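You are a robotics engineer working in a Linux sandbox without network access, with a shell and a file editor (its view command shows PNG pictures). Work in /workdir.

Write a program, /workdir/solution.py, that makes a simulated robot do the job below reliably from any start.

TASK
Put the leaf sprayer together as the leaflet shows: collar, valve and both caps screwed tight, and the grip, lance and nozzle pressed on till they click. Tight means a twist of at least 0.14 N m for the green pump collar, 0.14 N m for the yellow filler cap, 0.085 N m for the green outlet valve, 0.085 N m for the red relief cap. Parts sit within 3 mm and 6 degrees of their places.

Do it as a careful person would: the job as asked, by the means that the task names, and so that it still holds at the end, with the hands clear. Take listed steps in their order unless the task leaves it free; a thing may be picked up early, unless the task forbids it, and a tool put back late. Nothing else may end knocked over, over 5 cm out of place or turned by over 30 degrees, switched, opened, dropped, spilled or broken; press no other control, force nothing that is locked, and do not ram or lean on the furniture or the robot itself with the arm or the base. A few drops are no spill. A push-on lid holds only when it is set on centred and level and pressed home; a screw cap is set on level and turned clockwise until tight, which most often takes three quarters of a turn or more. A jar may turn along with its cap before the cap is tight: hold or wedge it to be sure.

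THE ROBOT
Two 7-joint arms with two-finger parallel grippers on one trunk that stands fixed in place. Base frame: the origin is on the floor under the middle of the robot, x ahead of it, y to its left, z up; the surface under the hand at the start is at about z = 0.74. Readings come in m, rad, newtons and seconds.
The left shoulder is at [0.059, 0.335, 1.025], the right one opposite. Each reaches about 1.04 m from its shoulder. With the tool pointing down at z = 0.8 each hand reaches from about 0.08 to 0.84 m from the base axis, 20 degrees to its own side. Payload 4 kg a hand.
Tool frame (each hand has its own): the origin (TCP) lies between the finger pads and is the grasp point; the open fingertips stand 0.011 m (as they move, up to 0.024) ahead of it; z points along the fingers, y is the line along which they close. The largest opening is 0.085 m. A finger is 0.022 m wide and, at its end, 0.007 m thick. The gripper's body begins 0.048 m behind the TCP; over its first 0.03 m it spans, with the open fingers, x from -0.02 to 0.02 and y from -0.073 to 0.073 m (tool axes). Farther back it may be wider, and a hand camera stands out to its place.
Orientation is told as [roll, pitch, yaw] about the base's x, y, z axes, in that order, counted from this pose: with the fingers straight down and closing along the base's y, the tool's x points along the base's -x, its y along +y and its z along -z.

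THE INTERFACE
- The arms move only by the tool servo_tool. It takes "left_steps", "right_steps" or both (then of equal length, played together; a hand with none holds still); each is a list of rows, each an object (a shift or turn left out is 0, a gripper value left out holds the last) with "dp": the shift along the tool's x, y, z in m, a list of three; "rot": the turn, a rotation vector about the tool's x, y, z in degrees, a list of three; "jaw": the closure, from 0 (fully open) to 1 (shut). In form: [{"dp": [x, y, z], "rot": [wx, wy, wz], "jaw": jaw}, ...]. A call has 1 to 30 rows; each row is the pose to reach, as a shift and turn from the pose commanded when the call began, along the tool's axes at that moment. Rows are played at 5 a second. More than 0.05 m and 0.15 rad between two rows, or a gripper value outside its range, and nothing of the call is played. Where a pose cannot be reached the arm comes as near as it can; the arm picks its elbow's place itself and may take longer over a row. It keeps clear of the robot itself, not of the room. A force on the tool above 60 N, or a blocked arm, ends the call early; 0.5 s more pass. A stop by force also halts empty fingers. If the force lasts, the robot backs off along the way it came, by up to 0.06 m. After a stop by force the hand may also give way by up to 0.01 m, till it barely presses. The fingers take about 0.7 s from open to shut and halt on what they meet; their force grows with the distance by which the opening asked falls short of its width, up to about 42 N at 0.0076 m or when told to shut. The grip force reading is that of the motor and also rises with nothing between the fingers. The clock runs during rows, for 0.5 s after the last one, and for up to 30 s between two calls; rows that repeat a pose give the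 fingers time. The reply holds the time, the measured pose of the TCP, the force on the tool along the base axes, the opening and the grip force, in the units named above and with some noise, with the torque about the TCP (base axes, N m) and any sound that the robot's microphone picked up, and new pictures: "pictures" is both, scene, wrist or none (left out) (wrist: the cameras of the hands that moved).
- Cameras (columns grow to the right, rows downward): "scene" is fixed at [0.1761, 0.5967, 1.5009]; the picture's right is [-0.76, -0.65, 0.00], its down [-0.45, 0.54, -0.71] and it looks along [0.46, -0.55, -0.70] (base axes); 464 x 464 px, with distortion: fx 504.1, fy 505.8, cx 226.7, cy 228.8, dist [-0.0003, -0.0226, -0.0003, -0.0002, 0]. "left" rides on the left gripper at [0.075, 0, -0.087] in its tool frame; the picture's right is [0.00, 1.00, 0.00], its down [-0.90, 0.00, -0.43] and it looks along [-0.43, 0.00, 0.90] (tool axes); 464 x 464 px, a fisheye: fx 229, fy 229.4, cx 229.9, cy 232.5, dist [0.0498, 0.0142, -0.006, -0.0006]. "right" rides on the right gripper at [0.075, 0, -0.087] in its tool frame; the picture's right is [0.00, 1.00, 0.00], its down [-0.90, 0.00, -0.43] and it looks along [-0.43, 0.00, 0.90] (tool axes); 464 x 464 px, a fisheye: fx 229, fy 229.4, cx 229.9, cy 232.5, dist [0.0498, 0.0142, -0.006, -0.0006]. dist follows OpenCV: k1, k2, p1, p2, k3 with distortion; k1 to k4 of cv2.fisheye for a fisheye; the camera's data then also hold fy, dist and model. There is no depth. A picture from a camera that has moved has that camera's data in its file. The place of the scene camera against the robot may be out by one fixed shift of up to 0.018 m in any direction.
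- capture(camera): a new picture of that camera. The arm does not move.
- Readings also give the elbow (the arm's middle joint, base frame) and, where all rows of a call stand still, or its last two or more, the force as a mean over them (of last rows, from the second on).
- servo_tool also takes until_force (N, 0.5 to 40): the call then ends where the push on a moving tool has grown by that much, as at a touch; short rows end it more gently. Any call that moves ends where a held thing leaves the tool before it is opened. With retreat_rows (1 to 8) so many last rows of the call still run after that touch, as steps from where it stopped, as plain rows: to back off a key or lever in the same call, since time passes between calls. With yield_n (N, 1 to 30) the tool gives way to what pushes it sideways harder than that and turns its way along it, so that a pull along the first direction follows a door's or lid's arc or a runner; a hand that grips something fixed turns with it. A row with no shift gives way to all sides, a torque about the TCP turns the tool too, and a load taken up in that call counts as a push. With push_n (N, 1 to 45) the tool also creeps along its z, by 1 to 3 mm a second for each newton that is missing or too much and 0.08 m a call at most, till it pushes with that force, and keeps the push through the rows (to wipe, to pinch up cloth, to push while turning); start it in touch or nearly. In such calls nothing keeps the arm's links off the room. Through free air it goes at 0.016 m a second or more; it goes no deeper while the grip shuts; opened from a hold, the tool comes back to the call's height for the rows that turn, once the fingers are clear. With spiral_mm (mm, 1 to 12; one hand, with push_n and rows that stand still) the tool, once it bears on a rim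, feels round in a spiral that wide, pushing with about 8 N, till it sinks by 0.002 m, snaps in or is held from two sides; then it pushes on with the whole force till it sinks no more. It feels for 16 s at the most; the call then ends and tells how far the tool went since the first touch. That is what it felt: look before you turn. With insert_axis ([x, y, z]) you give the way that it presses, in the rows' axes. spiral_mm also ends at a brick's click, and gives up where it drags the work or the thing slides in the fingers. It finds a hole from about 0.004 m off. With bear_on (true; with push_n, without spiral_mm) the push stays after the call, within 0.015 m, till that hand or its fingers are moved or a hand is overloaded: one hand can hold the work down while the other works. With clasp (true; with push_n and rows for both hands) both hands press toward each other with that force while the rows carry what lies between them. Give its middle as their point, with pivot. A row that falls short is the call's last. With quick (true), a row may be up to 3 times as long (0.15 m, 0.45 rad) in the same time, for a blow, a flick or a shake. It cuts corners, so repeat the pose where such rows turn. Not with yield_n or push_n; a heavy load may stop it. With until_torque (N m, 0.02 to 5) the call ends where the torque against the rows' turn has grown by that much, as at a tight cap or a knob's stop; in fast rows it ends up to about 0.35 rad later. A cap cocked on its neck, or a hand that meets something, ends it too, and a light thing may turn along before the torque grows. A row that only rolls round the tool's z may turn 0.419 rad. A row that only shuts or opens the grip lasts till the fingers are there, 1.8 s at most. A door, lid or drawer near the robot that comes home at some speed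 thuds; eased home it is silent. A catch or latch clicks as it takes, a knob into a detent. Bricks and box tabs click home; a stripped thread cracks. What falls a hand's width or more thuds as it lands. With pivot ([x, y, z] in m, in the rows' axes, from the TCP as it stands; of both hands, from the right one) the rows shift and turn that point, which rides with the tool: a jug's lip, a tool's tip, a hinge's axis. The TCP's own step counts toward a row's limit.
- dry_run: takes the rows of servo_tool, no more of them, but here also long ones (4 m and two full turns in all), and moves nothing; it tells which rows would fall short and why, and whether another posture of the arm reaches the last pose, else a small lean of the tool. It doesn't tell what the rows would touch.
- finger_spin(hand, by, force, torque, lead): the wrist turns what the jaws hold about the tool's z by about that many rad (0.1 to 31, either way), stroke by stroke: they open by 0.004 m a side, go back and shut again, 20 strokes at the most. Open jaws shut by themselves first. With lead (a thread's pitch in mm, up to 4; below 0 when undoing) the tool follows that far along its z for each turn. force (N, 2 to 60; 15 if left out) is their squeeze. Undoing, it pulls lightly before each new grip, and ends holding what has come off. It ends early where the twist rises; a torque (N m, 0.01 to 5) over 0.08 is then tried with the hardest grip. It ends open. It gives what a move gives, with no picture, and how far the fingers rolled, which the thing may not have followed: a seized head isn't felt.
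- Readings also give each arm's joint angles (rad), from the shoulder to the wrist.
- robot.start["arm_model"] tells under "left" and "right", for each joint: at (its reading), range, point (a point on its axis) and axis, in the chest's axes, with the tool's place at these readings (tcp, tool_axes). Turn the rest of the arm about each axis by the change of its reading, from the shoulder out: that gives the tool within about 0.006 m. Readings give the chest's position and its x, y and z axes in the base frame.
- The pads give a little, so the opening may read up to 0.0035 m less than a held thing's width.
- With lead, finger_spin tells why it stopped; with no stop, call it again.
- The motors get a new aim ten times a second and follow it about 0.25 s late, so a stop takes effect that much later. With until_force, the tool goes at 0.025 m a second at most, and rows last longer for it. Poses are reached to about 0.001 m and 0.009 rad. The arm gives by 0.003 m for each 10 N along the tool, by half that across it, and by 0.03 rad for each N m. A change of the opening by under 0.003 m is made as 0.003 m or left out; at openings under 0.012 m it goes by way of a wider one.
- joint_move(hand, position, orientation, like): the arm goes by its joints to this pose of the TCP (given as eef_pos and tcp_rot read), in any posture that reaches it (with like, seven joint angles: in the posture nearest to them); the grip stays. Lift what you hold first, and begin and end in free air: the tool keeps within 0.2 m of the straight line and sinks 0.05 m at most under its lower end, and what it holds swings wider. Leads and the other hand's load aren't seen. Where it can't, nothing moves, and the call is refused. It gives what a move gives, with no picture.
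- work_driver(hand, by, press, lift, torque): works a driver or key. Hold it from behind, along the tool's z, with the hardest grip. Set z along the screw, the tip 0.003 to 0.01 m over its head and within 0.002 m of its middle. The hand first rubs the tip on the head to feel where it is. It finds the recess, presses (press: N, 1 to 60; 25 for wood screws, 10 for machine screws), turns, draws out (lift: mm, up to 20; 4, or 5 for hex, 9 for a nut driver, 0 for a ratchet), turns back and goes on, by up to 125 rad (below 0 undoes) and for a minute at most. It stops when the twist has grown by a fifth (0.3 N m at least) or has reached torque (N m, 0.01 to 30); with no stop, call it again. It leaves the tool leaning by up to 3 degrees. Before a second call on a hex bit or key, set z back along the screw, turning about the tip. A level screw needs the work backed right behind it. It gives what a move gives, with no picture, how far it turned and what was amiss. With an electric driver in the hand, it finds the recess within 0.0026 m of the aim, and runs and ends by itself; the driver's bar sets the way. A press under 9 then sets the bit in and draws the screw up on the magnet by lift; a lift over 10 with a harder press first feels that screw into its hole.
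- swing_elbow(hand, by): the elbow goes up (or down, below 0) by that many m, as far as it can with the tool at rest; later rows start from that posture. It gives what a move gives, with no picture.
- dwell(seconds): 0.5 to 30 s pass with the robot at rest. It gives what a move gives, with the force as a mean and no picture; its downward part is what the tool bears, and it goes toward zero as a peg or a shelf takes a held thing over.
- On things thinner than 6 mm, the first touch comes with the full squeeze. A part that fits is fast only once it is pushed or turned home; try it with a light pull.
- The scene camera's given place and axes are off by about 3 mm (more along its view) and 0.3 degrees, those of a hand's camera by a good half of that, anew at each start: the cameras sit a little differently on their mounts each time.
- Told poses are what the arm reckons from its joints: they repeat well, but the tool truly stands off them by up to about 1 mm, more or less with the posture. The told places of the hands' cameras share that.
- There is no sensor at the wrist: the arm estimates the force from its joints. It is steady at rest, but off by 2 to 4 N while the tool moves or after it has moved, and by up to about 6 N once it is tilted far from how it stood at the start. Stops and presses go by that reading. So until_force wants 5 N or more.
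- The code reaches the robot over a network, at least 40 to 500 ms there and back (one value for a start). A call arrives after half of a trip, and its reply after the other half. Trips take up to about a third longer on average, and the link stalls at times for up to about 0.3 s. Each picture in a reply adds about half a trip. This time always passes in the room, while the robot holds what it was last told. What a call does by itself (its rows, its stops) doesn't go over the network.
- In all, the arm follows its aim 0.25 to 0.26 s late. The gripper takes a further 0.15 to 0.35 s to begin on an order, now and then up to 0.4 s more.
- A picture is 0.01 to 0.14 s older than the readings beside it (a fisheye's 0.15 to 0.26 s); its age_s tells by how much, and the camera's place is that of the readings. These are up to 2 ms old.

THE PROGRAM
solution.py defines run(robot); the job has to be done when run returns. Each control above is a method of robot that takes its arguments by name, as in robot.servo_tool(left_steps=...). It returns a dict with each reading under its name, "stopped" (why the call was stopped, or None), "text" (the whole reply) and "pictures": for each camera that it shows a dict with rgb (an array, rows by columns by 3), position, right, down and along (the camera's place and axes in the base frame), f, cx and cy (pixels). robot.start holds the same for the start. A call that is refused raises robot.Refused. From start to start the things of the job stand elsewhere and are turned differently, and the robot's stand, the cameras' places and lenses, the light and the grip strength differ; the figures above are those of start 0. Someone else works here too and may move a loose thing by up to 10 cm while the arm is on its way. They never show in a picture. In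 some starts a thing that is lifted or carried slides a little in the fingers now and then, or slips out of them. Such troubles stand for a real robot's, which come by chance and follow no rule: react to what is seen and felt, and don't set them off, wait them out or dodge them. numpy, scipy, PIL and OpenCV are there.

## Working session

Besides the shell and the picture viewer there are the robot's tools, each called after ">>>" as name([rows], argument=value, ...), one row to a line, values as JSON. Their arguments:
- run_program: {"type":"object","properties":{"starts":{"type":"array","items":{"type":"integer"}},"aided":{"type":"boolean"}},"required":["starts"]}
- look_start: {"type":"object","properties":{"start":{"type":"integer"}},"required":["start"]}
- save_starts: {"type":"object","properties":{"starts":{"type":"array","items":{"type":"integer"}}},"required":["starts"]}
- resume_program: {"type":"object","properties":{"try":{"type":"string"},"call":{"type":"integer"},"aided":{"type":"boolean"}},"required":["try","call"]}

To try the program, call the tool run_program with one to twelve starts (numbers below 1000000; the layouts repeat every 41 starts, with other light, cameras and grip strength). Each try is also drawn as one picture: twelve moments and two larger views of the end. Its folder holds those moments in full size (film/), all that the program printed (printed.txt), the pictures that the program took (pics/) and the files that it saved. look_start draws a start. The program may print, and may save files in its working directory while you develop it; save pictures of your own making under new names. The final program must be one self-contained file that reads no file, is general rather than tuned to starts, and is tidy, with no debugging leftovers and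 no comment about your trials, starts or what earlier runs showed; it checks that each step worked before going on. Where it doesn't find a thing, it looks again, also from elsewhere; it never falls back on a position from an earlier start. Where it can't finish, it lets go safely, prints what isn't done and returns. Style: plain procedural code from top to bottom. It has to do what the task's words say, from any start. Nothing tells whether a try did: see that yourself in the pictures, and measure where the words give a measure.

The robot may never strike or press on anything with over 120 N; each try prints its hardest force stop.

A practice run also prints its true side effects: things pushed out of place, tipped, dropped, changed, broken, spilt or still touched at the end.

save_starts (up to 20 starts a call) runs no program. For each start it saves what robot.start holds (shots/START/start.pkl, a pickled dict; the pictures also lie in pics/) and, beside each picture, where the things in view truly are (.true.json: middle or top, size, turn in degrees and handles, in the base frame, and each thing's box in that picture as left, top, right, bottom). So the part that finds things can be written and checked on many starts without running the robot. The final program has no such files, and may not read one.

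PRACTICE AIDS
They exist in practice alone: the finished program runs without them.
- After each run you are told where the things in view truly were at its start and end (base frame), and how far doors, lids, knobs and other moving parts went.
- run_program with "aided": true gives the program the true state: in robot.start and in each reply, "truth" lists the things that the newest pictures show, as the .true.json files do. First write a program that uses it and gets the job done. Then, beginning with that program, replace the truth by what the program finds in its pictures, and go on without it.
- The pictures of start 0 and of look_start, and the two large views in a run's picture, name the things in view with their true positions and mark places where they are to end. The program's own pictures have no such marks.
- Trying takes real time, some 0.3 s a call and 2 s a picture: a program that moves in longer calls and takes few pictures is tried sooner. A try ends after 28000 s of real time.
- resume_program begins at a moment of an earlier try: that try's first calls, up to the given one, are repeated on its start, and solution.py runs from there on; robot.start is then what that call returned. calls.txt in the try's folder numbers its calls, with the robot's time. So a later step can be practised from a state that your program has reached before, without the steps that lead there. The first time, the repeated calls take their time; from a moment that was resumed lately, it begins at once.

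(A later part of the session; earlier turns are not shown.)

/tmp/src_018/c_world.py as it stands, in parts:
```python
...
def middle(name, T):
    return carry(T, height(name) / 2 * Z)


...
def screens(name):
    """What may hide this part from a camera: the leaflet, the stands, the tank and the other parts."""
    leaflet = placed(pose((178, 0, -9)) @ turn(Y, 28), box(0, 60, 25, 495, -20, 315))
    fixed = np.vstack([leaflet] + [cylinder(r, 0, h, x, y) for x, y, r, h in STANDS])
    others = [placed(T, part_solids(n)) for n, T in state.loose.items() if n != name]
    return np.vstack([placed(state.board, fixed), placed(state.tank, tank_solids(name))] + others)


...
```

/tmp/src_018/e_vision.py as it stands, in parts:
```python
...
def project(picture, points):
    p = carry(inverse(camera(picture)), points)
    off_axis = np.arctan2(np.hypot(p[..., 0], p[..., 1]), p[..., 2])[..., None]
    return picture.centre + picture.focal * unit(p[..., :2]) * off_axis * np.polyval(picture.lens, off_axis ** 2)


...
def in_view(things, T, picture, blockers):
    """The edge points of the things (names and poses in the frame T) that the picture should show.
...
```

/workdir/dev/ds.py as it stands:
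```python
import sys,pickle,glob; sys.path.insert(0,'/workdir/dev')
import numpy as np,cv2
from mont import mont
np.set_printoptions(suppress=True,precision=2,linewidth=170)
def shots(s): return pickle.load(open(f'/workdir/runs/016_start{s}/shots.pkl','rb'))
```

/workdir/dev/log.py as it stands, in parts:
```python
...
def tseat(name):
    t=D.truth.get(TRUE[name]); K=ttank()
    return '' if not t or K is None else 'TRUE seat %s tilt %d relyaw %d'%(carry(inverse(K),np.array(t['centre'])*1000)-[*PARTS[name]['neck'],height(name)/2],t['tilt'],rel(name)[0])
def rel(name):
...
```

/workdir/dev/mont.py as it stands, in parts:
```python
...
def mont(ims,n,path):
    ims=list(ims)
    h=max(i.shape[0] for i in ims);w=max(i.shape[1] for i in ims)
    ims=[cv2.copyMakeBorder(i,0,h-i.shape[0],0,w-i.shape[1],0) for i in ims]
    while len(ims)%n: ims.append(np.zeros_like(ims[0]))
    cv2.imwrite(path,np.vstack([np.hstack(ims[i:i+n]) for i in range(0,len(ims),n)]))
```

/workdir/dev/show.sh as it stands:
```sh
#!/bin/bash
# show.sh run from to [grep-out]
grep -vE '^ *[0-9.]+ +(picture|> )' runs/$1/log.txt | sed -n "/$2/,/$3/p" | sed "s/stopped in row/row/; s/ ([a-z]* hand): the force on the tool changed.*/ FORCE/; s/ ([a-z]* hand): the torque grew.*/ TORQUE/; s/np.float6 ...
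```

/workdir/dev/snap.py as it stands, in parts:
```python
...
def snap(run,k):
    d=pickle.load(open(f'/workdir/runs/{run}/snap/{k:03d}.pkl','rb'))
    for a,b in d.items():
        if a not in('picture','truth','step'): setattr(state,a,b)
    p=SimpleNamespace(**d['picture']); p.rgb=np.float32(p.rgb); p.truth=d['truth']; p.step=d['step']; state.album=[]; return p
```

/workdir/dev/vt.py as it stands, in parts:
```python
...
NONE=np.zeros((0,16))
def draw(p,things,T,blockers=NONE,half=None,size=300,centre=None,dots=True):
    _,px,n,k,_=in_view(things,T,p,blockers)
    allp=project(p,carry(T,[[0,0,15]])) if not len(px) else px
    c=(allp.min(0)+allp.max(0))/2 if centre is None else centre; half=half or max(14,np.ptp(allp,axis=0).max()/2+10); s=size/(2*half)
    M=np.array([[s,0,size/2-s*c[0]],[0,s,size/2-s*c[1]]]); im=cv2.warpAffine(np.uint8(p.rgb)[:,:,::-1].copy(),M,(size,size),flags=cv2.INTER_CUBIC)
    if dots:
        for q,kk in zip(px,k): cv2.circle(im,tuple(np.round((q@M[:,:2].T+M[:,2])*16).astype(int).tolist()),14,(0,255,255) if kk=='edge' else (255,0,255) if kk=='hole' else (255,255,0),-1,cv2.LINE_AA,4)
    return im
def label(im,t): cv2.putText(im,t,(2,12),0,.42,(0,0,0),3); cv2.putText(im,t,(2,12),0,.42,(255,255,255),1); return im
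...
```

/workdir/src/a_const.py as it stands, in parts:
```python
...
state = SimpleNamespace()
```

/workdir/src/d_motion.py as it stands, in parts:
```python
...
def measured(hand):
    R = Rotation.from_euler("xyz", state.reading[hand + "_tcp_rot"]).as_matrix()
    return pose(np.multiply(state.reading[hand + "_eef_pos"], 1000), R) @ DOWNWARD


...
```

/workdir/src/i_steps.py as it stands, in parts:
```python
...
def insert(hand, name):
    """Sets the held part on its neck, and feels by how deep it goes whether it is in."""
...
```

```bash
cd /workdir; for s in 0 6 7 12 18 19 22 33 10 29; do echo "== $s"; grep -E "FINAL|END" runs/019_start$s/log.txt | sed 's/ *[0-9.]* FINAL //; s/TRUE seat//; s/  */ /g' | grep -E "\[|END|tank" | tr '\n' ';' | cut -c1-900; echo; done
```

```text
== 0
seal [ -0.6 -0.6 115.4] tilt 0 relyaw -40;barrel [-0.6 -0.6 35.4] tilt 0 relyaw -117;ball [-0.9 0.3 39. ] tilt 26 relyaw -47;plunger [ 0.3 -0.3 57.9] tilt 1 relyaw -24;collar [ -0.6 -0.6 104.9] tilt 0 relyaw 55;grip [ 0.3 -0.3 154.9] tilt 1 relyaw -140;poppet [-0.5 -0.6 93.4] tilt 0 relyaw 53;red cap [ -0.5 -0.6 100.4] tilt 0 relyaw 16;yellow cap [ -0.3 -0.3 100.9] tilt 0 relyaw 14;dip tube [-0.1 -0.2 15.4] tilt 0 relyaw 60;valve [-2.3 0.2 99.9] tilt 0 relyaw -12;lance [ -0.1 -0.2 146.9] tilt 0 relyaw 37;filter [ -0.4 0.8 224.9] tilt 0 relyaw 176;nozzle [ -7.3 -0.4 225.4] tilt 0 relyaw 1;tank (55.0, -108.0, 104.9);1109.0 END real 2390 cpu 118;

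== 6
seal [ 0.5 0.3 115.4] tilt 0 relyaw 9;barrel [-0.4 0. 35.4] tilt 0 relyaw -16;ball [ 0.2 1.3 39. ] tilt 2 relyaw 177;plunger [ 0.5 0.3 57.9] tilt 1 relyaw -57;collar [ 0.5 0.3 104.9] tilt 0 relyaw 22;grip [ 0.8 -0.6 154.9] tilt 1 relyaw 39;poppet [-0.1 0.1 93.4] tilt 0 relyaw 103;strainer [ 0.1 0. 70.4] tilt 0 relyaw -17;red cap [ -0.1 0.1 100.4] tilt 0 relyaw 137;yellow cap [ 0.1 0. 100.9] tilt 0 relyaw -96;dip tube [ 0.1 0.2 15.4] tilt 0 relyaw 62;valve [-1.8 -0.4 99.9] tilt 0 relyaw 13;lance [ 0.1 0.2 146.9] tilt 0 relyaw 82;filter [ 0.1 0.2 224.9] tilt 0 relyaw -31;nozzle [ -7.2 0. 225.4] tilt 0 relyaw 1;tank (22.0, -107.0, 104.9); 887.8 END real 2144 cpu 115;

== 7
seal [ -0.9 0.3 115.4] tilt 0 relyaw 1;barrel [-0.6 -0.6 35.4] tilt 0 relyaw 108;ball [-0.3 1.6 39. ] tilt 12 relyaw 38;plunger [-0.6 -0.6 57.9] tilt 1 relyaw 168;collar [ -0.9 0.3 104.9] tilt 0 relyaw 179;grip [ -1.6 -1. 154.9] tilt 1 relyaw -46;poppet [-0.8 0.4 93.4] tilt 0 relyaw 84;strainer [-0.3 -0.3 70.4] tilt 0 relyaw -38;red cap [ -0.5 -0.6 100.4] tilt 0 relyaw 47;yellow cap [ -0.3 -0.3 100.9] tilt 0 relyaw 2;dip tube [-1.3 0.5 15.4] tilt 0 relyaw 50;valve [-2.6 1.1 99.9] tilt 0 relyaw -23;lance [ -0.4 0.8 146.9] tilt 0 relyaw 9;filter [ -0.4 0.8 224.9] tilt 0 relyaw -115;nozzle [ -7.3 -0.4 225.4] tilt 1 relyaw 1;tank (179.0, -108.0, 104.9); 985.6 END real 2322 cpu 114;

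== 12
seal [ 0.3 -0.3 115.4] tilt 0 relyaw -36;barrel [ 0.3 -0.3 35.4] tilt 0 relyaw -38;ball [-0.3 -1.6 39. ] tilt 27 relyaw 118;plunger [ 0.3 -0.3 57.9] tilt 1 relyaw -111;collar [ 0.3 -0.3 104.9] tilt 0 relyaw 103;grip [ 1. 0.9 154.9] tilt 1 relyaw -177;poppet [ 0.1 0.7 93.4] tilt 0 relyaw -64;strainer [-0.3 -0.3 70.4] tilt 0 relyaw -144;red cap [ -0.8 0.4 100.4] tilt 0 relyaw 151;yellow cap [ -0.3 -0.3 100.9] tilt 0 relyaw -157;dip tube [-0.1 -0.2 15.4] tilt 0 relyaw -128;valve [-2.9 -1.1 99.9] tilt 0 relyaw 13;lance [ -0.1 -0.2 146.9] tilt 0 relyaw -10;filter [ -0.1 -0.2 224.9] tilt 0 relyaw -59;nozzle [ -7.3 -0.4 224.4] tilt 1 relyaw -1;tank (103.0, -108.0, 104.9);1404.8 END real 2954 cpu 139;

== 18
seal [ 0.8 0.3 115.4] tilt 0 relyaw 117;barrel [ 0.8 0.3 35.4] tilt 0 relyaw -36;ball [ 0.4 1.3 39. ] tilt 32 relyaw 130;plunger [ 1.1 -0.6 57.9] tilt 1 relyaw -43;collar [ 0.8 0.3 104.9] tilt 0 relyaw 86;grip [ 1.1 -0.6 154.9] tilt 1 relyaw 84;poppet [ 0.3 1.3 93.4] tilt 0 relyaw -34;red cap [ 0.6 0.4 100.4] tilt 0 relyaw -58;yellow cap [ 0. 0.7 100.9] tilt 0 relyaw 159;dip tube [ 0.8 -0.2 15.4] tilt 0 relyaw 81;valve [-1.8 1.1 99.9] tilt 0 relyaw -13;lance [ 0.8 -0.2 146.9] tilt 0 relyaw 24;filter [ 0.8 -0.2 224.9] tilt 1 relyaw 79;nozzle [ -6.5 -0.5 225.4] tilt 1 relyaw 1;tank (86.0, -109.0, 104.9); 976.4 END real 2320 cpu 127;

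== 19
barrel [ 0.3 -0.3 35.4] tilt 0 relyaw -12;ball [ 0. 0.6 39. ] tilt 2 relyaw 136;plunger [ 0.3 -0.3 57.9] tilt 1 relyaw -34;collar [ 0.3 -0.3 104.9] tilt 0 relyaw 179;grip [ 0.6 -1.3 154.9] tilt 1 relyaw -15;poppet [ 0.5 -0.2 93.4] tilt 0 relyaw 157;strainer [ 0.7 0. 70.4] tilt 0 relyaw 112;red cap [ 0.5 -0.2 100.4] tilt 0 relyaw 42;yellow cap [ 0.7 0. 100.9] tilt 0 relyaw -136;dip tube [-0.1 -0.2 15.4] tilt 0 relyaw 32;valve [-2.3 0.2 99.9] tilt 0 relyaw 3;lance [ -0.1 -0.2 146.9] tilt 0 relyaw 25;filter [ 0.9 0.2 224.9] tilt 0 relyaw -86;nozzle [ -6.4 -0.1 224.4] tilt 0 relyaw 1;tank (179.0, -108.0, 104.9); 952.1 END real 2219 cpu 120;

== 22
seal [ -0.6 -0.6 115.4] tilt 0 relyaw 152;barrel [ 0. 0.6 35.4] tilt 0 relyaw -137;ball [-1.6 -1. 39. ] tilt 11 relyaw 151;plunger [ 0. 0.6 57.9] tilt 1 relyaw -56;collar [ 0.3 -0.3 104.9] tilt 0 relyaw -45;grip [ 1.3 -0. 154.9] tilt 1 relyaw -98;poppet [ 0.5 -0.2 93.4] tilt 0 relyaw -176;strainer [ 0.7 0. 70.4] tilt 0 relyaw -64;red cap [ 0.5 -0.2 100.4] tilt 0 relyaw -12;yellow cap [ -0.3 -0.3 100.9] tilt 0 relyaw -23;dip tube [-0.1 -0.2 15.4] tilt 0 relyaw 51;valve [-2. -0.8 99.9] tilt 0 relyaw 19;lance [ -0.1 -0.2 146.9] tilt 0 relyaw -25;filter [ -0.1 -0.2 224.9] tilt 1 relyaw -148;nozzle [ -7.7 0.5 225.4] tilt 2 relyaw -1;tank (-45.0, -108.0, 104.9); 972.3 END real 2279 cpu 117;

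== 33
seal [ 0.4 -0.1 115.4] tilt 0 relyaw 137;barrel [-0.5 -0.6 35.4] tilt 0 relyaw 176;ball [-1.4 -1.1 39. ] tilt 8 relyaw -145;plunger [ 0.4 -0.1 57.9] tilt 1 relyaw -62;collar [ -0.5 -0.6 104.9] tilt 0 relyaw -6;grip [ 1.2 0.4 154.9] tilt 1 relyaw -86;poppet [ 0. -1.2 93.4] tilt 0 relyaw 89;strainer [ 0.8 -0.8 70.4] tilt 0 relyaw 11;red cap [ 0. -1.2 100.4] tilt 0 relyaw -129;yellow cap [ 0.8 -0.8 100.9] tilt 0 relyaw 50;dip tube [ 0.6 -0.9 15.4] tilt 0 relyaw 87;valve [-2.1 -0.2 99.9] tilt 0 relyaw 14;lance [ 0.1 -0. 146.9] tilt 0 relyaw 6;filter [ 0.1 -0. 224.9] tilt 0 relyaw -131;nozzle [ -7.1 0.4 225.4] tilt 1 relyaw -5;tank (-6.0, -120.0, 104.9);1049.2 END real 2353 cpu 121;

== 10
seal [ -0.6 -0.1 115.4] tilt 0 relyaw -115;barrel [ 0.3 0.3 35.4] tilt 0 relyaw -127;ball [ 0.8 1.6 39. ] tilt 5 relyaw -31;plunger [ 0.7 -0.6 57.9] tilt 1 relyaw 175;collar [ 0.3 0.3 104.9] tilt 0 relyaw -42;grip [ 0.2 -2. 154.9] tilt 1 relyaw -14;poppet [ 0.4 -0.4 93.4] tilt 0 relyaw -8;strainer [ 0.5 -0. 70.4] tilt 0 relyaw -110;red cap [ 0.4 -0.4 100.4] tilt 0 relyaw 116;yellow cap [ 0.5 -0. 100.9] tilt 0 relyaw 57;dip tube [ 0.1 -0.4 15.4] tilt 0 relyaw 45;valve [-2.2 -0.3 99.9] tilt 0 relyaw 13;lance [ 0.1 -0.4 146.9] tilt 0 relyaw 29;filter [ 0.1 -0.4 224.9] tilt 0 relyaw -138;nozzle [ -6.6 0. 225.4] tilt 1 relyaw -1;tank (-42.0, -113.0, 104.9);1081.8 END real 2528 cpu 135;

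== 29
seal [ -1.4 -0.3 115.4] tilt 0 relyaw -129;barrel [-0.4 0. 35.4] tilt 0 relyaw 60;ball [-0.4 0. 39. ] tilt 4 relyaw 168;plunger [-0.1 -0.9 57.9] tilt 1 relyaw -48;collar [ -0.4 0. 104.9] tilt 0 relyaw 78;grip [ -0.1 -0.9 154.9] tilt 1 relyaw 38;poppet [-1. -0.2 93.4] tilt 0 relyaw 95;strainer [-0.9 -0.3 70.4] tilt 0 relyaw -139;red cap [ -0.1 0.1 100.4] tilt 0 relyaw -55;yellow cap [ 0.1 0. 100.9] tilt 0 relyaw 38;dip tube [ 0.1 0.2 15.4] tilt 0 relyaw 43;valve [-3.1 0.2 99.9] tilt 0 relyaw -7;lance [ 0.1 0.2 146.9] tilt 0 relyaw -51;filter [ -0.9 -0.1 224.9] tilt 0 relyaw 145;nozzle [ -7.2 0. 225.4] tilt 1 relyaw 2;tank (78.0, -107.0, 104.9);1020.1 END real 2268 cpu 128;
```

View /workdir/runs/019_start6/film.png

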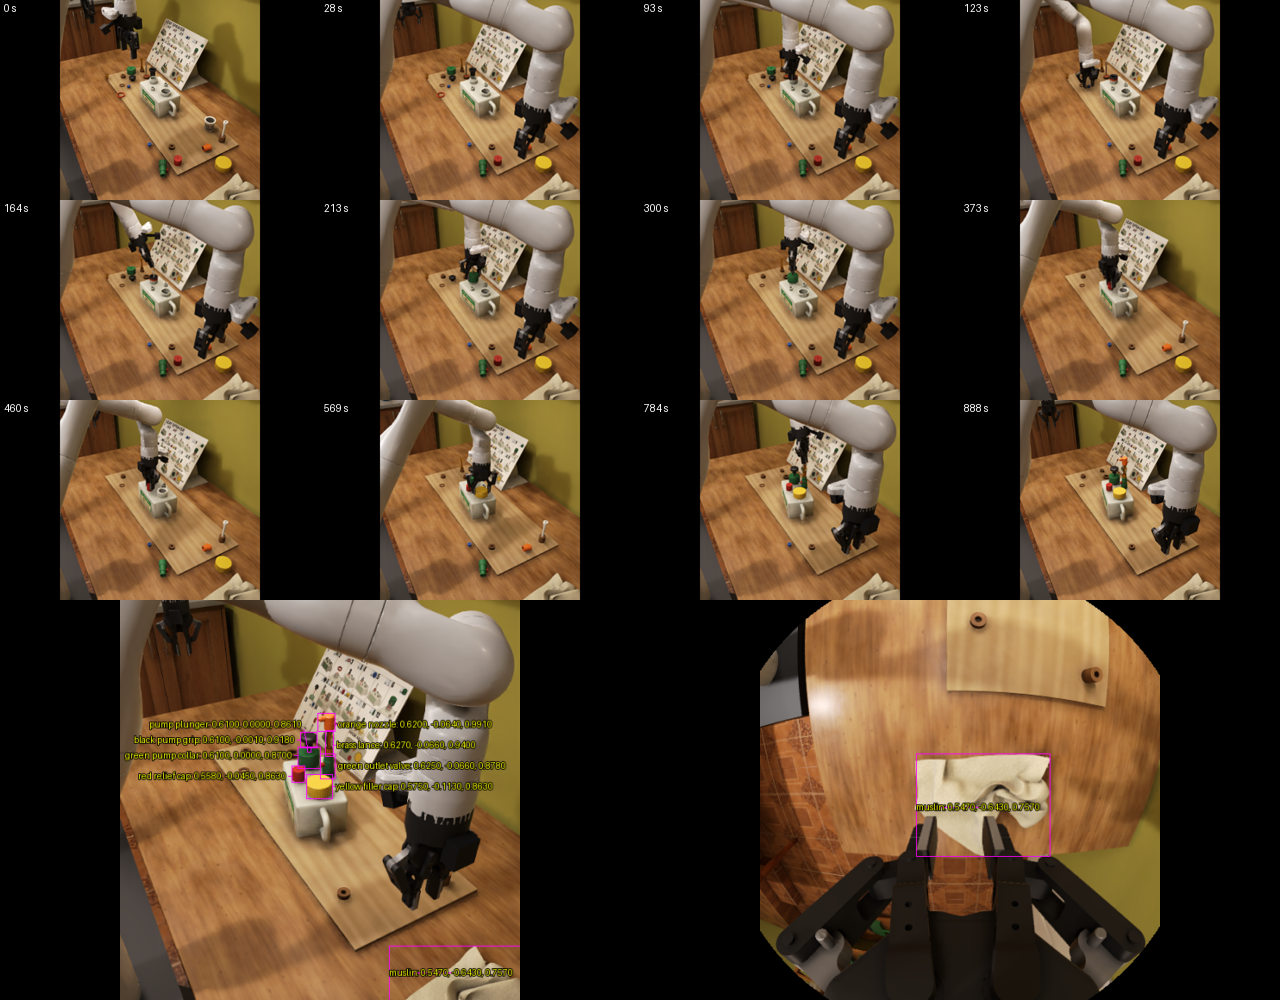

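```bash
cd /workdir; dev/show.sh 019_start9 'MOUNT red' 'NOTHING' | head -70
```

```text
 466.8 === MOUNT red cap call 192
 466.8 plan_move right slant 15 lean 90 w 46 cpu 1.8
 472.3 #193 r 10 p [-146.2 -278.1 66.1] sl 15 yaw -88.6 F [1.1 0.9 -2.9] Tz -0.06 w 46.4 
 472.3 look_closely True sup 0.62 err [-1.4 -0.3 -1. ] tilt 94/90
 472.3 TROUBLE in take the red cap lies otherwise than it seemed
 476.2 #195 r 11 p [-12.7 -12.6 224.6] sl 0 yaw -50.0 F [0.7 0.9 0.6] Tz 0.02 w 46.4 
 476.2 track_tank True sup 0.76 at [603. 1.8 748. ] -6.0 err [-2.7 0.5 -0.6] 0.0
 476.2 track_tank True sup 0.76 at [603. 1.8 748. ] -6.0 err [-2.7 0.5 -0.6] -0.0
 476.2 look_at_seat True [-0.1 0.1 -2.9] tilt 0.4 sup 0.70 TRUE seat [0.1 -0.1 93.4] tilt 0 relyaw -45
 476.2 === MOUNT red cap call 196
 476.2 plan_move left slant 49 lean 45 w 46 cpu 1.2
 482.7 #197 r 18 p [-63.7 -571.1 252.2] sl 0 yaw -90.0 F [0.5 0.8 0.4] Tz -0.18 w 46.4 
 489.1 #198 l 24 p [-87.2 -178.7 249.9] sl 42 yaw 114.6 F [0.4 0.8 -1.3] Tz -0.10 w 45.1 
 491.0 #199 l 12 p [-178.8 -293.7 258.2] sl 49 yaw 94.7 F [-0.6 1.4 -1.3] Tz -0.16 w 45.1 
 492.2 #200 l 1 p [-178.7 -293.7 257.9] sl 49 yaw 94.6 F [-0.6 1.4 -1.4] Tz -0.15 w 45.1 
 492.2 TROUBLE in travel the robot refused a move (it found no way there; nothing moved)
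 492.2 TROUBLE in take the robot refused a move (it found no way there; nothing moved)
 495.9 #201 l 11 p [11.7 13.5 223.4] sl 0 yaw 130.2 F [0.3 -0.5 0.4] Tz 0.04 w 45.1 
 495.9 track_tank True sup 0.71 at [605.7 1.3 747.8] -5.8 err [-0. -0. -0.8] 0.2
 495.9 track_tank True sup 0.71 at [605.7 1.3 747.8] -5.8 err [-0. -0. -0.8] 0.2
 495.9 look_at_seat True [0.1 -0. -0.9] tilt 0.4 sup 0.70 TRUE seat [0.1 -0.1 93.4] tilt 0 relyaw -45
 495.9 === MOUNT red cap call 202
 495.9 plan_move left slant 49 lean 45 w 46
 500.8 #203 l 18 p [-179.7 -289. 254.4] sl 48 yaw 95.5 F [0.1 0.3 0.1] Tz -0.10 w 45.1 
 501.9 #204 l 1 p [-179.5 -288.7 254.2] sl 48 yaw 95.5 F [0.1 0.3 -0.1] Tz -0.11 w 45.1 
 503.9 #205 joint l 0 p [-190.3 -300.7 143.2] sl 49 yaw 93.4 F [-0.7 0.6 -0.5] Tz -0.13 w 45.1 
 505.0 #206 l 4 p [-190.2 -300.6 138.8] sl 49 yaw 93.3 F [-0.6 -0.2 -0.8] Tz 0.06 w 45.1 
 506.2 #207 l 4 p [-190.2 -300.6 139. ] sl 49 yaw 93.3 F [-0.6 -0.1 -0.8] Tz 0.05 w 45.1 
 506.2 TROUBLE in travel the left hand does not get to its place
 506.2 TROUBLE in take the left hand does not get to its place
 510.0 #208 l 14 p [6.8 16.6 226.3] sl 0 yaw 150.2 F [1.2 -0.4 -0.2] Tz 0.03 w 45.1 
 510.0 track_tank True sup 0.73 at [605.5 1.3 747.7] -5.8 err [-0.2 -0.1 -0.9] 0.2
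 510.0 track_tank True sup 0.73 at [605.5 1.3 747.7] -5.8 err [-0.2 -0.1 -0.9] 0.2
 510.0 look_at_seat True [0. -0. -0.6] tilt 0.3 sup 0.75 TRUE seat [0.1 -0.1 93.4] tilt 0 relyaw -45
 510.0 === MOUNT red cap call 209
 510.0 plan_move left slant 49 lean 45 w 46
 514.9 #210 l 16 p [-190.2 -300.6 139.6] sl 49 yaw 93.8 F [-0.3 1.2 -1.8] Tz -0.06 w 45.1 
 516.0 #211 l 4 p [-189.9 -300.3 139.9] sl 49 yaw 93.7 F [-0.3 1.1 -1.8] Tz -0.05 w 45.1 
 517.2 #212 l 4 p [-189.9 -300.3 139.8] sl 49 yaw 93.7 F [-0.3 1.1 -1.8] Tz -0.06 w 45.1 
 517.2 TROUBLE in travel the left hand does not get to its place
 517.2 TROUBLE in take the left hand does not get to its place
 521.0 #213 l 14 p [8.3 15.9 224.8] sl 0 yaw 149.7 F [0.6 -0.5 0.4] Tz 0.05 w 45.1 
 521.0 track_tank True sup 0.74 at [605.7 1.4 747.8] -5.8 err [0.1 0. -0.8] 0.2
 521.0 track_tank True sup 0.74 at [605.7 1.4 747.8] -5.8 err [0.1 0. -0.8] 0.2
 521.0 look_at_seat True [-0. -0. -1.2] tilt 0.1 sup 0.70 TRUE seat [0.1 -0.1 93.4] tilt 0 relyaw -45
 521.0 === MOUNT red cap call 214
 521.0 plan_move left slant 49 lean 45 w 46
 526.0 #215 l 16 p [-190. -300.6 138.1] sl 49 yaw 93.2 F [-0.5 1.3 -0.8] Tz -0.26 w 45.1 
 527.2 #216 l 4 p [-189.8 -300.5 138.3] sl 49 yaw 93.3 F [-0.6 1.3 -0.9] Tz -0.24 w 45.1 
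 528.3 #217 l 4 p [-189.8 -300.5 138.2] sl 49 yaw 93.3 F [-0.6 1.3 -0.8] Tz -0.25 w 45.1 
 528.3 TROUBLE in travel the left hand does not get to its place
 528.3 TROUBLE in take the left hand does not get to its place
 532.1 #218 l 14 p [6.3 16.8 226.2] sl 0 yaw 149.8 F [0.2 0.1 0.9] Tz -0.01 w 45.1 
 532.1 track_tank True sup 0.72 at [605.6 1.3 747.9] -5.8 err [-0.1 -0.1 -0.7] 0.2
 532.1 track_tank True sup 0.72 at [605.6 1.3 747.9] -5.8 err [-0.1 -0.1 -0.7] 0.2
 532.1 look_at_seat True [-0. 0. -0.8] tilt 0.1 sup 0.59 TRUE seat [0.1 -0.1 93.4] tilt 0 relyaw -45
 532.1 === MOUNT red cap call 219
 532.1 plan_move left slant 49 lean 45 w 46
 537.0 #220 l 16 p [-188.5 -301.2 137.6] sl 49 yaw 93.7 F [0.1 1.3 -0.6] Tz -0.11 w 45.1 
 538.2 #221 l 4 p [-188.3 -301.1 137.9] sl 49 yaw 93.7 F [0.1 1.3 -0.6] Tz -0.12 w 45.1 
 539.3 #222 l 4 p [-188.3 -301.1 137.8] sl 49 yaw 93.7 F [0.1 1.2 -0.6] Tz -0.11 w 45.1 
 539.3 TROUBLE in travel the left hand does not get to its place
 539.3 TROUBLE in take the left hand does not get to its place
 543.1 #223 l 14 p [7.1 16.2 225.3] sl 0 yaw 150.0 F [0.2 -2.1 1.4] Tz 0.15 w 45.1 
 543.1 track_tank True sup 0.75 at [605.8 1.3 747.9] -5.8 err [0.1 -0. -0.7] 0.2
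 543.1 track_tank True sup 0.75 at [605.8 1.3 747.9] -5.8 err [0.1 -0. -0.7] 0.2
 543.1 look_at_seat True [-0.1 -0.1 -0.5] tilt 0.1 sup 0.72 TRUE seat [0.1 -0.1 93.4] tilt 0 relyaw -45
 543.1 === MOUNT red cap call 224
 543.1 plan_move left slant 49 lean 45 w 46
 547.9 #225 l 16 p [-190. -301. 138.9] sl 49 yaw 93.3 F [-1.6 0.9 -1.7] Tz -0.06 w 45.1 
```

```bash
cd /workdir; dev/show.sh 019_start1 'MOUNT dip' 'NOTHING' | grep -v "^ *[0-9.]* travel" | head -90
```

```text
 760.1 === MOUNT dip tube call 369
 760.1 plan_move right slant 0 lean 0 w 35
 764.3 #370 r 12 p [175.5 -320.6 165.2] sl 0 yaw -57.8 F [-0.6 2.6 -0.7] Tz 0.15 w 35.2 
 764.3 look_closely True sup 0.56 err [-9.4 -2.3 -0.8] tilt 11/0
 764.3 TROUBLE in take the dip tube lies otherwise than it seemed
 768.0 #372 r 11 p [1.1 -18.1 225.3] sl 0 yaw -9.9 F [-0.6 1.7 -0.4] Tz 0.17 w 35.2 
 768.0 track_tank True sup 0.80 at [607.2 -49.7 747.2] -12.5 err [-0.1 0.3 -1.4] -0.5
 768.0 === MOUNT dip tube call 373
 768.0 plan_move right slant 3 lean 8 w 35
 772.4 #374 r 11 p [177.7 -318.7 164.9] sl 3 yaw -72.9 F [-0.3 2.4 -0.2] Tz -0.02 w 35.2 
 772.4 look_closely True sup 0.72 err [-21.9 -6.2 0.1] tilt 24/0
 772.4 TROUBLE in take the dip tube lies otherwise than it seemed
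 776.2 #376 r 11 p [1. -17.4 224.7] sl 0 yaw -10.2 F [0.2 1.2 -1.7] Tz 0.13 w 35.2 
 776.2 track_tank True sup 0.78 at [607.1 -50.1 747.6] -12.5 err [-0.2 -0. -1. ] -0.5
 776.2 === MOUNT dip tube call 377
 776.2 plan_move right slant 0 lean 24 w 35
 780.5 #378 r 11 p [172.6 -320.2 163. ] sl 0 yaw -73.5 F [-0.1 2.4 -0.7] Tz 0.12 w 35.2 
 780.5 look_closely True sup 0.81 err [-22.7 -6.3 1.3] tilt 25/0
 784.2 #380 r 11 uf7 p [174.7 -319.4 118.9] sl 2 yaw -73.4 F [-0.4 4.7 0.3] Tz 0.23 w 35.2 
 785.9 #381 r 1 p [174.8 -319.4 119.5] sl 2 yaw -73.4 F [-0.3 4.7 0.3] Tz 0.23 w 18.0 
 787.6 #382 r 4 p [174.6 -319.6 153.9] sl 2 yaw -73.4 F [-0.4 3.4 -1.1] Tz 0.07 w 17.5 
 791.6 #383 r 15 p [33.8 -7.6 247.6] sl 24 yaw -27.4 F [-0.7 2.1 -2.4] Tz 0.21 w 17.5 
 791.6 look_in_hand sup 0.30 moved [-0.6 0.1 -0. ] [-0. 0. -0.] err [-9.8 -19.8 -9.3] tilt 0/26 | before err [-9.6 -19.3 -9. ] tilt 0/26
 791.6 track_tank True sup 0.81 at [606.7 -49.3 747.5] -12.5 err [-0.6 0.8 -1.1] -0.5
 796.4 #385 r 30 uf7 p [34.3 -7.5 202.8] sl 24 yaw -27.3 F [0.2 0.8 -1.5] Tz 0.25 w 17.5 STOP row 16 FORCE
 796.4 lower z 83.3
 798.1 #386 r 4 p [33.8 -8.5 202.1] sl 24 yaw -27.3 F [-0.4 0.9 2.5] Tz 0.28 w 17.5 
 799.8 #387 r 4 p [34.4 -7.7 202.5] sl 24 yaw -27.3 F [-1.2 -1.1 3.6] Tz 0.32 w 17.5 
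 801.5 #388 r 4 p [32.9 -8.7 201.5] sl 24 yaw -27.4 F [0.6 0.3 2.1] Tz 0.09 w 17.5 
 803.1 #389 r 4 p [33.7 -9.9 200.9] sl 24 yaw -27.1 F [-1.7 0.8 2.1] Tz 0.26 w 17.5 
 804.8 #390 r 4 p [36.1 -8.2 200.6] sl 24 yaw -27.3 F [-1.9 -0.2 2.5] Tz 0.13 w 17.5 
 806.4 #391 r 4 p [35.7 -6.1 200.5] sl 24 yaw -27.4 F [-0.2 -0.8 2. ] Tz 0.19 w 17.5 
 808.1 #392 r 4 p [31.2 -6.6 199.5] sl 24 yaw -27.5 F [0.6 1.5 1.4] Tz 0.10 w 17.5 
 808.1 feel_for_hole [-1.7 2.6 0. ]
 809.5 #393 r 16 uf7 p [30.9 -6.4 198.2] sl 24 yaw -27.4 F [-1.4 2.8 -1.4] Tz 0.12 w 17.5 STOP row 3 FORCE
 809.5 lower z 78.7
 811.1 #394 r 4 p [30.6 -7.8 195.2] sl 24 yaw -27.4 F [-1.3 3.1 2.1] Tz 0.21 w 17.5 
 811.1 feel_for_hole [-0.5 -0.7 -0. ]
 815.2 #395 r 15 uf7 p [32.4 -6. 136.2] sl 24 yaw -27.4 F [1.3 2.1 -1.1] Tz 0.21 w 17.5 STOP row 15 FORCE
 815.2 lower z 16.7
 816.7 #396 r 1 p [31.7 -6. 136.1] sl 24 yaw -27.4 F [0.5 2.6 -1.4] Tz 0.09 w 25.5 
 818.4 #397 r 4 p [27.2 -23.9 177.2] sl 24 yaw -27.4 F [-0.6 1.7 -2.3] Tz -0.17 w 25.5 
 818.4 track_tank True sup 0.65 at [615.5 -38.8 747.8] -9.9 err [0.1 1.1 -0.8] 0.1
 818.4 look_at_seat False [2.6 0.1 1.3] tilt 3.1 sup 0.22 TRUE seat [4.4 33.4 57.4] tilt 78 relyaw 66
 823.9 #399 r 19 p [34.4 -16.4 168.2] sl 24 yaw 72.4 F [-1.1 2.4 -1.3] Tz 0.10 w 25.5 
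 823.9 look_at_seat False [2.5 -0.6 -1.4] tilt 3.0 sup 0.20 TRUE seat [4.4 33.4 57.4] tilt 78 relyaw 66
 831.1 #401 r 25 p [19.7 -3.2 223.5] sl 24 yaw -82.3 F [0.9 1.5 -2.1] Tz 0.18 w 25.5 
 835.1 #402 r 16 p [11.3 3.3 165.9] sl 24 yaw -171.4 F [0.1 2.5 -0.6] Tz 0.31 w 25.5 
 835.1 look_at_seat False [3. -0.9 -2.4] tilt 3.6 sup 0.27 TRUE seat [4.4 33.4 57.4] tilt 78 relyaw 66
 838.2 #404 r 8 p [-11.9 -13.5 280.1] sl 12 yaw -129.5 F [-0.8 3.1 -1.4] Tz 0.13 w 25.5 
 838.2 track_tank True sup 0.83 at [616.5 -39. 748.2] -10.1 err [1.1 0.9 -0.4] -0.1
 838.2 search_parts missing ['dip tube']
 844.5 #406 r 23 p [-9.5 -39.1 275.1] sl 21 yaw 24.2 F [-0.4 2.7 -1.9] Tz 0.08 w 25.5 
 847.0 #407 r 8 p [-10. -48.9 274.2] sl 24 yaw 72.6 F [-0.2 3. -0.2] Tz -0.12 w 25.5 
 847.0 track_tank True sup 0.80 at [615.6 -39.1 748.2] -10.0 err [0.2 0.8 -0.4] 0.0
 847.0 search_parts missing ['dip tube']
 850.0 #409 r 6 p [70.8 81.2 187.4] sl 12 yaw 50.3 F [0. 2. -0.3] Tz 0.18 w 25.5 
 850.0 track_tank True sup 0.69 at [615.9 -38.4 748.1] -9.9 err [0.4 1.5 -0.5] 0.1
 850.0 search_parts missing ['dip tube']
 853.3 #411 r 7 p [102. -127.1 188.8] sl 12 yaw 50.8 F [1.2 2.4 -1.6] Tz 0.01 w 25.5 
 853.3 track_tank True sup 0.69 at [616.7 -38.9 748.3] -10.0 err [1.2 1. -0.3] -0.0
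 853.3 search_parts missing ['dip tube']
 857.4 #413 r 10 p [-156.5 62.2 181.7] sl 0 yaw 49.9 F [-1.1 2.8 -0.6] Tz 0.02 w 25.5 
 857.4 track_tank True sup 0.81 at [614.7 -39.3 748.6] -9.8 err [-0.7 0.6 -0. ] 0.2
 857.4 search_parts missing ['dip tube']
 860.8 #415 r 8 p [-120.9 -158. 181.5] sl 0 yaw 30.2 F [1.6 2.6 0.1] Tz -0.11 w 25.5 
 860.8 track_tank True sup 0.78 at [616.1 -40.1 748.1] -9.8 err [0.7 -0.2 -0.5] 0.2
 860.8 search_parts missing ['dip tube']
 866.3 #417 r 18 p [-3.3 256.6 166.8] sl 24 yaw -31.4 F [-0.1 3.3 -2.2] Tz 0.14 w 25.5 
 866.3 track_tank False sup 0.00 at [616.1 -40.1 748.1] -9.8
 866.3 search_parts missing ['dip tube']
 872.0 #419 r 20 p [142.1 -314.7 190.1] sl 0 yaw -109.9 F [-1.7 2.5 1.6] Tz 0.09 w 25.5 
 872.0 track_tank True sup 0.82 at [617.8 -38.3 748.4] -9.9
 872.0 search_parts missing ['dip tube']
 877.8 #421 r 19 p [-314.7 28.8 182.4] sl 0 yaw 10.0 F [-1. 3.7 -0.9] Tz 0.15 w 25.5 
 877.8 track_tank True sup 0.74 at [614.1 -40.3 748.1] -10.2 err [-1.3 -0.4 -0.5] -0.2
 877.8 search_parts missing ['dip tube']
 881.3 #423 r 8 p [-263.2 -179. 181.7] sl 0 yaw 49.9 F [0.9 1.3 0.3] Tz 0.06 w 25.5 
 881.3 track_tank True sup 0.71 at [614. -40.9 748.6] -9.3 err [-1.4 -1.1 -0. ] 0.7
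 881.3 search_parts missing []
 881.3 TROUBLE in check_seat the dip tube does not sit right
 886.0 #425 r 14 p [-6.2 -16.2 224.8] sl 0 yaw -30.0 F [-1.2 3.3 -0.7] Tz 0.02 w 25.5 
 886.0 track_tank True sup 0.77 at [615.7 -39. 747.9] -9.7 err [0.3 0.9 -0.7] 0.3
 886.0 === MOUNT dip tube call 426
 886.0 plan_move None cpu 1.0
 886.0 plan_move None cpu 1.5
 886.0 plan_move None cpu 3.2
 894.1 #427 r 4 p [-11.5 -13.5 225.4] sl 0 yaw -50.1 F [-0.7 3.5 -1.2] Tz 0.06 w 25.5 
 894.1 track_tank True sup 0.75 at [616. -39.4 747.9] -9.8 err [0.5 0.5 -0.7] 0.2
 894.1 === MOUNT dip tube call 428
```

```bash
cd /workdir; cat runs/019_start9/stops.txt | cut -c1-400 | grep -v "force on the tool" | head -20; grep -n "#19[89]\|#20[0-7]" runs/019_start9/log.txt | cut -c1-200; sed -n 196,215p runs/019_start9/calls.txt | cut -c1-400; cat dev/snap.py dev/vt.py dev/mont.py
```

```text
#41 time: 118.6
left_eef_pos: [0.5929, 0.0537, 0.8943]
left_tcp_rot: [-0.002, 0.0, 1.836]
left_wrist_force: [-0.5, 0.7, 1.5]
left_ft_torque: [0.0, -0.07, 0.07]
left_grip_width: 0.0079
left_grasp_force: 23.4
left_joint angles: [0.572, 0.813, 0.202, 1.122, -0.155, 1.218, 0.929]
left_elbow: [0.321, 0.1692, 1.3129]
right_eef_pos: [0.4804, -0.5602, 0.999]
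right_tcp_rot: [0.003, -0.002, 1.921]
right_wrist_force: [-2.2, 1.3, -0.3]
right_ft_torque: [-0.23, -0.26, 0.01]
right_grip_width: 0.0852
right_grasp_force: 0.1
right_joint angles: [-0.164, 0.469, 0.529, 1.452, -0.237, 1.288, -0.506]
right_elbow: [0.2501, -0.3682, 1.399]
left joints allow a turn about the tool's z of: [2.618, -4.363]
chest position: [-0.0001, -0.0001, 1.025]
chest axes: [[1.0, 0.0, 0.0], [0.0, 1.0, 0.0], [0.0, 0.0, 1.0]]
363: 489.1  #198 servo l 24  p [ -87.2 -178.7  249.9] sl 42 yaw 114.6 F [ 0.4  0.8 -1.3] Tz -0.10 w 45.1 q [ 0.9 -0.3  1.4  1.2]  
364: 491.0  #199 servo l 12  p [-178.8 -293.7  258.2] sl 49 yaw 94.7 F [-0.6  1.4 -1.3] Tz -0.16 w 45.1 q [ 0.9 -0.3  1.4  1.3]  
365: 492.2  #200 servo l 1  p [-178.7 -293.7  257.9] sl 49 yaw 94.6 F [-0.6  1.4 -1.4] Tz -0.15 w 45.1 q [ 0.9 -0.3  1.4  1.3]  
370: 495.9   #201 servo l 11  p [ 11.7  13.5 223.4] sl 0 yaw 130.2 F [ 0.3 -0.5  0.4] Tz 0.04 w 45.1 q [ 0.9 -0.6  1.6  1.7]  
379: 500.8  #203 servo l 18  p [-179.7 -289.   254.4] sl 48 yaw 95.5 F [0.1 0.3 0.1] Tz -0.10 w 45.1 q [ 0.9 -0.3  1.5  1.4]  
380: 501.9  #204 servo l 1  p [-179.5 -288.7  254.2] sl 48 yaw 95.5 F [ 0.1  0.3 -0.1] Tz -0.11 w 45.1 q [ 0.9 -0.3  1.5  1.4]  
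381: 503.9  #205 joint l 0  p [-190.3 -300.7  143.2] sl 49 yaw 93.4 F [-0.7  0.6 -0.5] Tz -0.13 w 45.1 q [ 1.  -0.   1.2  1.2]  
382: 505.0  #206 servo l 4  p [-190.2 -300.6  138.8] sl 49 yaw 93.3 F [-0.6 -0.2 -0.8] Tz 0.06 w 45.1 q [ 1.  -0.   1.2  1.2]  
383: 506.2  #207 servo l 4  p [-190.2 -300.6  139. ] sl 49 yaw 93.3 F [-0.6 -0.1 -0.8] Tz 0.05 w 45.1 q [ 1.  -0.   1.2  1.2]  
196 476.6 s capture
197 482.7 s servo_tool
198 489.1 s servo_tool
199 491.0 s servo_tool
200 492.2 s servo_tool
201 495.9 s servo_tool
202 496.3 s capture
203 500.8 s servo_tool
204 501.9 s servo_tool
205 503.9 s joint_move
206 505.0 s servo_tool
207 506.2 s servo_tool
208 510.0 s servo_tool
209 510.4 s capture
210 514.9 s servo_tool
211 516.0 s servo_tool
212 517.2 s servo_tool
213 521.0 s servo_tool
214 521.4 s capture
215 526.0 s servo_tool
exec(open('/workdir/dev/vt.py').read())
def snap(run,k):
    d=pickle.load(open(f'/workdir/runs/{run}/snap/{k:03d}.pkl','rb'))
    for a,b in d.items():
        if a not in('picture','truth','step'): setattr(state,a,b)
    p=SimpleNamespace(**d['picture']); p.rgb=np.float32(p.rgb); p.truth=d['truth']; p.step=d['step']; state.album=[]; return p
exec(open('/workdir/dev/ds.py').read())
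import time
for f in sorted(glob.glob('/workdir/src/[a-z]_*.py')): exec(compile(open(f).read(),f,'exec'))
TRUE={'seal':'pump seal','barrel':'pump barrel','ball':'valve ball','plunger':'pump plunger','collar':'green pump collar','grip':'black pump grip','poppet':'relief poppet','strainer':'filler strainer','red cap':'red relief cap','yellow cap':'yellow filler cap','dip tube':'dip tube','valve':'green outlet valve','lance':'brass lance','filter':'nozzle filter','nozzle':'orange nozzle'}
def reset():
    state.mount={h:np.eye(4) for h in HANDS}; state.white={h:np.float32([215,210,198]) for h in HANDS}
    state.loose={}; state.mounted={}; state.held={}; state.tank=state.board=None
def load_set(s):
    reset(); S=shots(s); P=[]
    for sh in S:
        state.reading=sh['reading']; p=developed(sh['hand'],sh['pic']); p.tag=sh['tag']; p.truth={t['name']:t for t in sh['truth']}; P.append(p)
    return P
def true_tank(P):
    t=[p.truth['sprayer tank'] for p in P if 'sprayer tank' in p.truth][0]
    return pose(np.array([*t['centre'][:2],0])*1000+[0,25.5,BOARD_TOP])
NONE=np.zeros((0,16))
def draw(p,things,T,blockers=NONE,half=None,size=300,centre=None,dots=True):
    _,px,n,k,_=in_view(things,T,p,blockers)
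    allp=project(p,carry(T,[[0,0,15]])) if not len(px) else px
    c=(allp.min(0)+allp.max(0))/2 if centre is None else centre; half=half or max(14,np.ptp(allp,axis=0).max()/2+10); s=size/(2*half)
    M=np.array([[s,0,size/2-s*c[0]],[0,s,size/2-s*c[1]]]); im=cv2.warpAffine(np.uint8(p.rgb)[:,:,::-1].copy(),M,(size,size),flags=cv2.INTER_CUBIC)
    if dots:
        for q,kk in zip(px,k): cv2.circle(im,tuple(np.round((q@M[:,:2].T+M[:,2])*16).astype(int).tolist()),14,(0,255,255) if kk=='edge' else (255,0,255) if kk=='hole' else (255,255,0),-1,cv2.LINE_AA,4)
    return im
def label(im,t): cv2.putText(im,t,(2,12),0,.42,(0,0,0),3); cv2.putText(im,t,(2,12),0,.42,(255,255,255),1); return im
def prepared(s):
    P=load_set(s); K=true_tank(P)
    for h in HANDS:
        V=[p for p in P if p.tag=='tank' and p.hand==h]
        if not V: continue
        state.tank=state.board=fit({'tank':np.eye(4)},K,V,NONE,[15,15,.5,.1,.1,8],reaches=(8,5,3,2,1.5),calibrate=True); balance_white(V)
    return P
def truth_of(p_list,name):
    return [p.truth[TRUE[name]] for p in p_list if TRUE[name] in p.truth][-1]
def err(name,T,t):
    c=carry(T,[7*(name=='nozzle'),0,height(name)/2]); return c-np.array(t['centre'])*1000, angle(T[:3,2],Z), t['tilt']
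import cv2,numpy as np
def mont(ims,n,path):
    ims=list(ims)
    h=max(i.shape[0] for i in ims);w=max(i.shape[1] for i in ims)
    ims=[cv2.copyMakeBorder(i,0,h-i.shape[0],0,w-i.shape[1],0) for i in ims]
    while len(ims)%n: ims.append(np.zeros_like(ims[0]))
    cv2.imwrite(path,np.vstack([np.hstack(ims[i:i+n]) for i in range(0,len(ims),n)]))
```

```bash
cd /workdir; for s in 0 1 7 9 12 18 19 22 33 10 29; do echo "== $s"; grep -B1 "TROUBLE in take" runs/019_start$s/log.txt | grep "look_closely" | cut -c1-150; done; grep -h "look_closely" runs/019_start*/log.txt | awk '{print $5}' | sort -n | awk '{a[NR]=$1} END{print NR, a[1],a[int(NR*.05)],a[int(NR*.1)],a[int(NR*.25)],a[int(NR*.5)]}'
```

```text
== 0
1010.4  look_closely True sup 0.95 err [0.9 0.7 0.5] tilt 0/0 cpu 0.1
== 1
 442.7  look_closely True sup 0.64 err [-0.7  0.4 -0.2] tilt 92/90 cpu 0.0
 764.3  look_closely True sup 0.56 err [-9.4 -2.3 -0.8] tilt 11/0 cpu 0.1
 772.4  look_closely True sup 0.72 err [-21.9  -6.2   0.1] tilt 24/0 cpu 0.1
== 7
 916.4  look_closely True sup 0.64 err [-0.7  1.   0.2] tilt 90/90 yaw -80/-80 cpu 0.1
== 9
 472.3  look_closely True sup 0.62 err [-1.4 -0.3 -1. ] tilt 94/90 cpu 0.0
== 12
== 18
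  82.8  look_closely True sup 0.86 err [ 1.2  1.  -1.7] tilt 22/22 cpu 0.2
== 19
== 22
== 33
== 10
== 29
 734.6  look_closely True sup 0.67 err [-5.9  2.1  4.7] tilt 95/105 cpu 0.1
 771.1  look_closely True sup 0.67 err [-0.4  3.  -0.1] tilt 108/110 cpu 0.1
207 0.05 0.47 0.52 0.64 0.73
```

```bash
cd /workdir; cat > dev/pics.py <<'E'
"""pics.py run:pattern ... : shows the pictures taken just before log lines that match, with the model drawn in."""
import sys,re; sys.path.insert(0,'/workdir/dev')
exec(open('/workdir/dev/snap.py').read()); from mont import mont
def before(run,pat):
    k=None;out=[]
    for l in open(f'/workdir/runs/{run}/log.txt'):
        m=re.search(r'picture (\d+)',l)
        if m: k=int(m[1])
        elif re.search(pat,l): out.append((k,l.strip()))
    return out
def state_of(p,name):
    for h,(n,H) in state.held.items():
        if n==name: return measured(h)@H,NONE
    if name in state.loose: return state.loose[name],screens(name)
    if name in state.mounted: return state.tank@state.mounted[name],NONE
    return None,None
if __name__=='__main__':
    ims=[]
    for a in sys.argv[1:]:
        run,pat=a.split(':',1)
        ks=[(int(k),'') for k in pat.split(',')] if re.fullmatch(r'[\d,]+',pat) else before(run,pat)
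        for k,l in ks:
            p=snap(run,k); print(run,k,l[:150]); T,B=state_of(p,p.step)
            im=cv2.resize(np.uint8(p.rgb)[:,:,::-1].copy(),(320,320),interpolation=cv2.INTER_AREA); ims.append(label(im,f'{run[4:]} {k} {p.step}'))
            if T is not None:
                _,px,*_=in_view({p.step:np.eye(4)},T,p,B); c=project(p,middle(p.step,T))
                ims.append(draw(p,{p.step:np.eye(4)},T,B,size=320,half=max(50,np.ptp(px,axis=0).max()/2+20) if len(px) else 80,centre=c))
            else: ims.append(np.zeros((320,320,3),np.uint8))
    mont(ims,4,'/tmp/m.png')
E
python dev/pics.py "019_start1:TROUBLE in take the dip" "019_start29:TROUBLE in take"
```

```text
019_start1 115 764.3  TROUBLE in take the dip tube lies otherwise than it seemed
019_start1 117 772.4  TROUBLE in take the dip tube lies otherwise than it seemed
019_start29 52 321.8  TROUBLE in take the grip was not where it had been
019_start29 114 734.6  TROUBLE in take the valve lies otherwise than it seemed
019_start29 116 749.4  TROUBLE in take the fingers missed the valve
019_start29 119 762.9  TROUBLE in take the valve was not where it had been
019_start29 121 771.1  TROUBLE in take the valve lies otherwise than it seemed
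```

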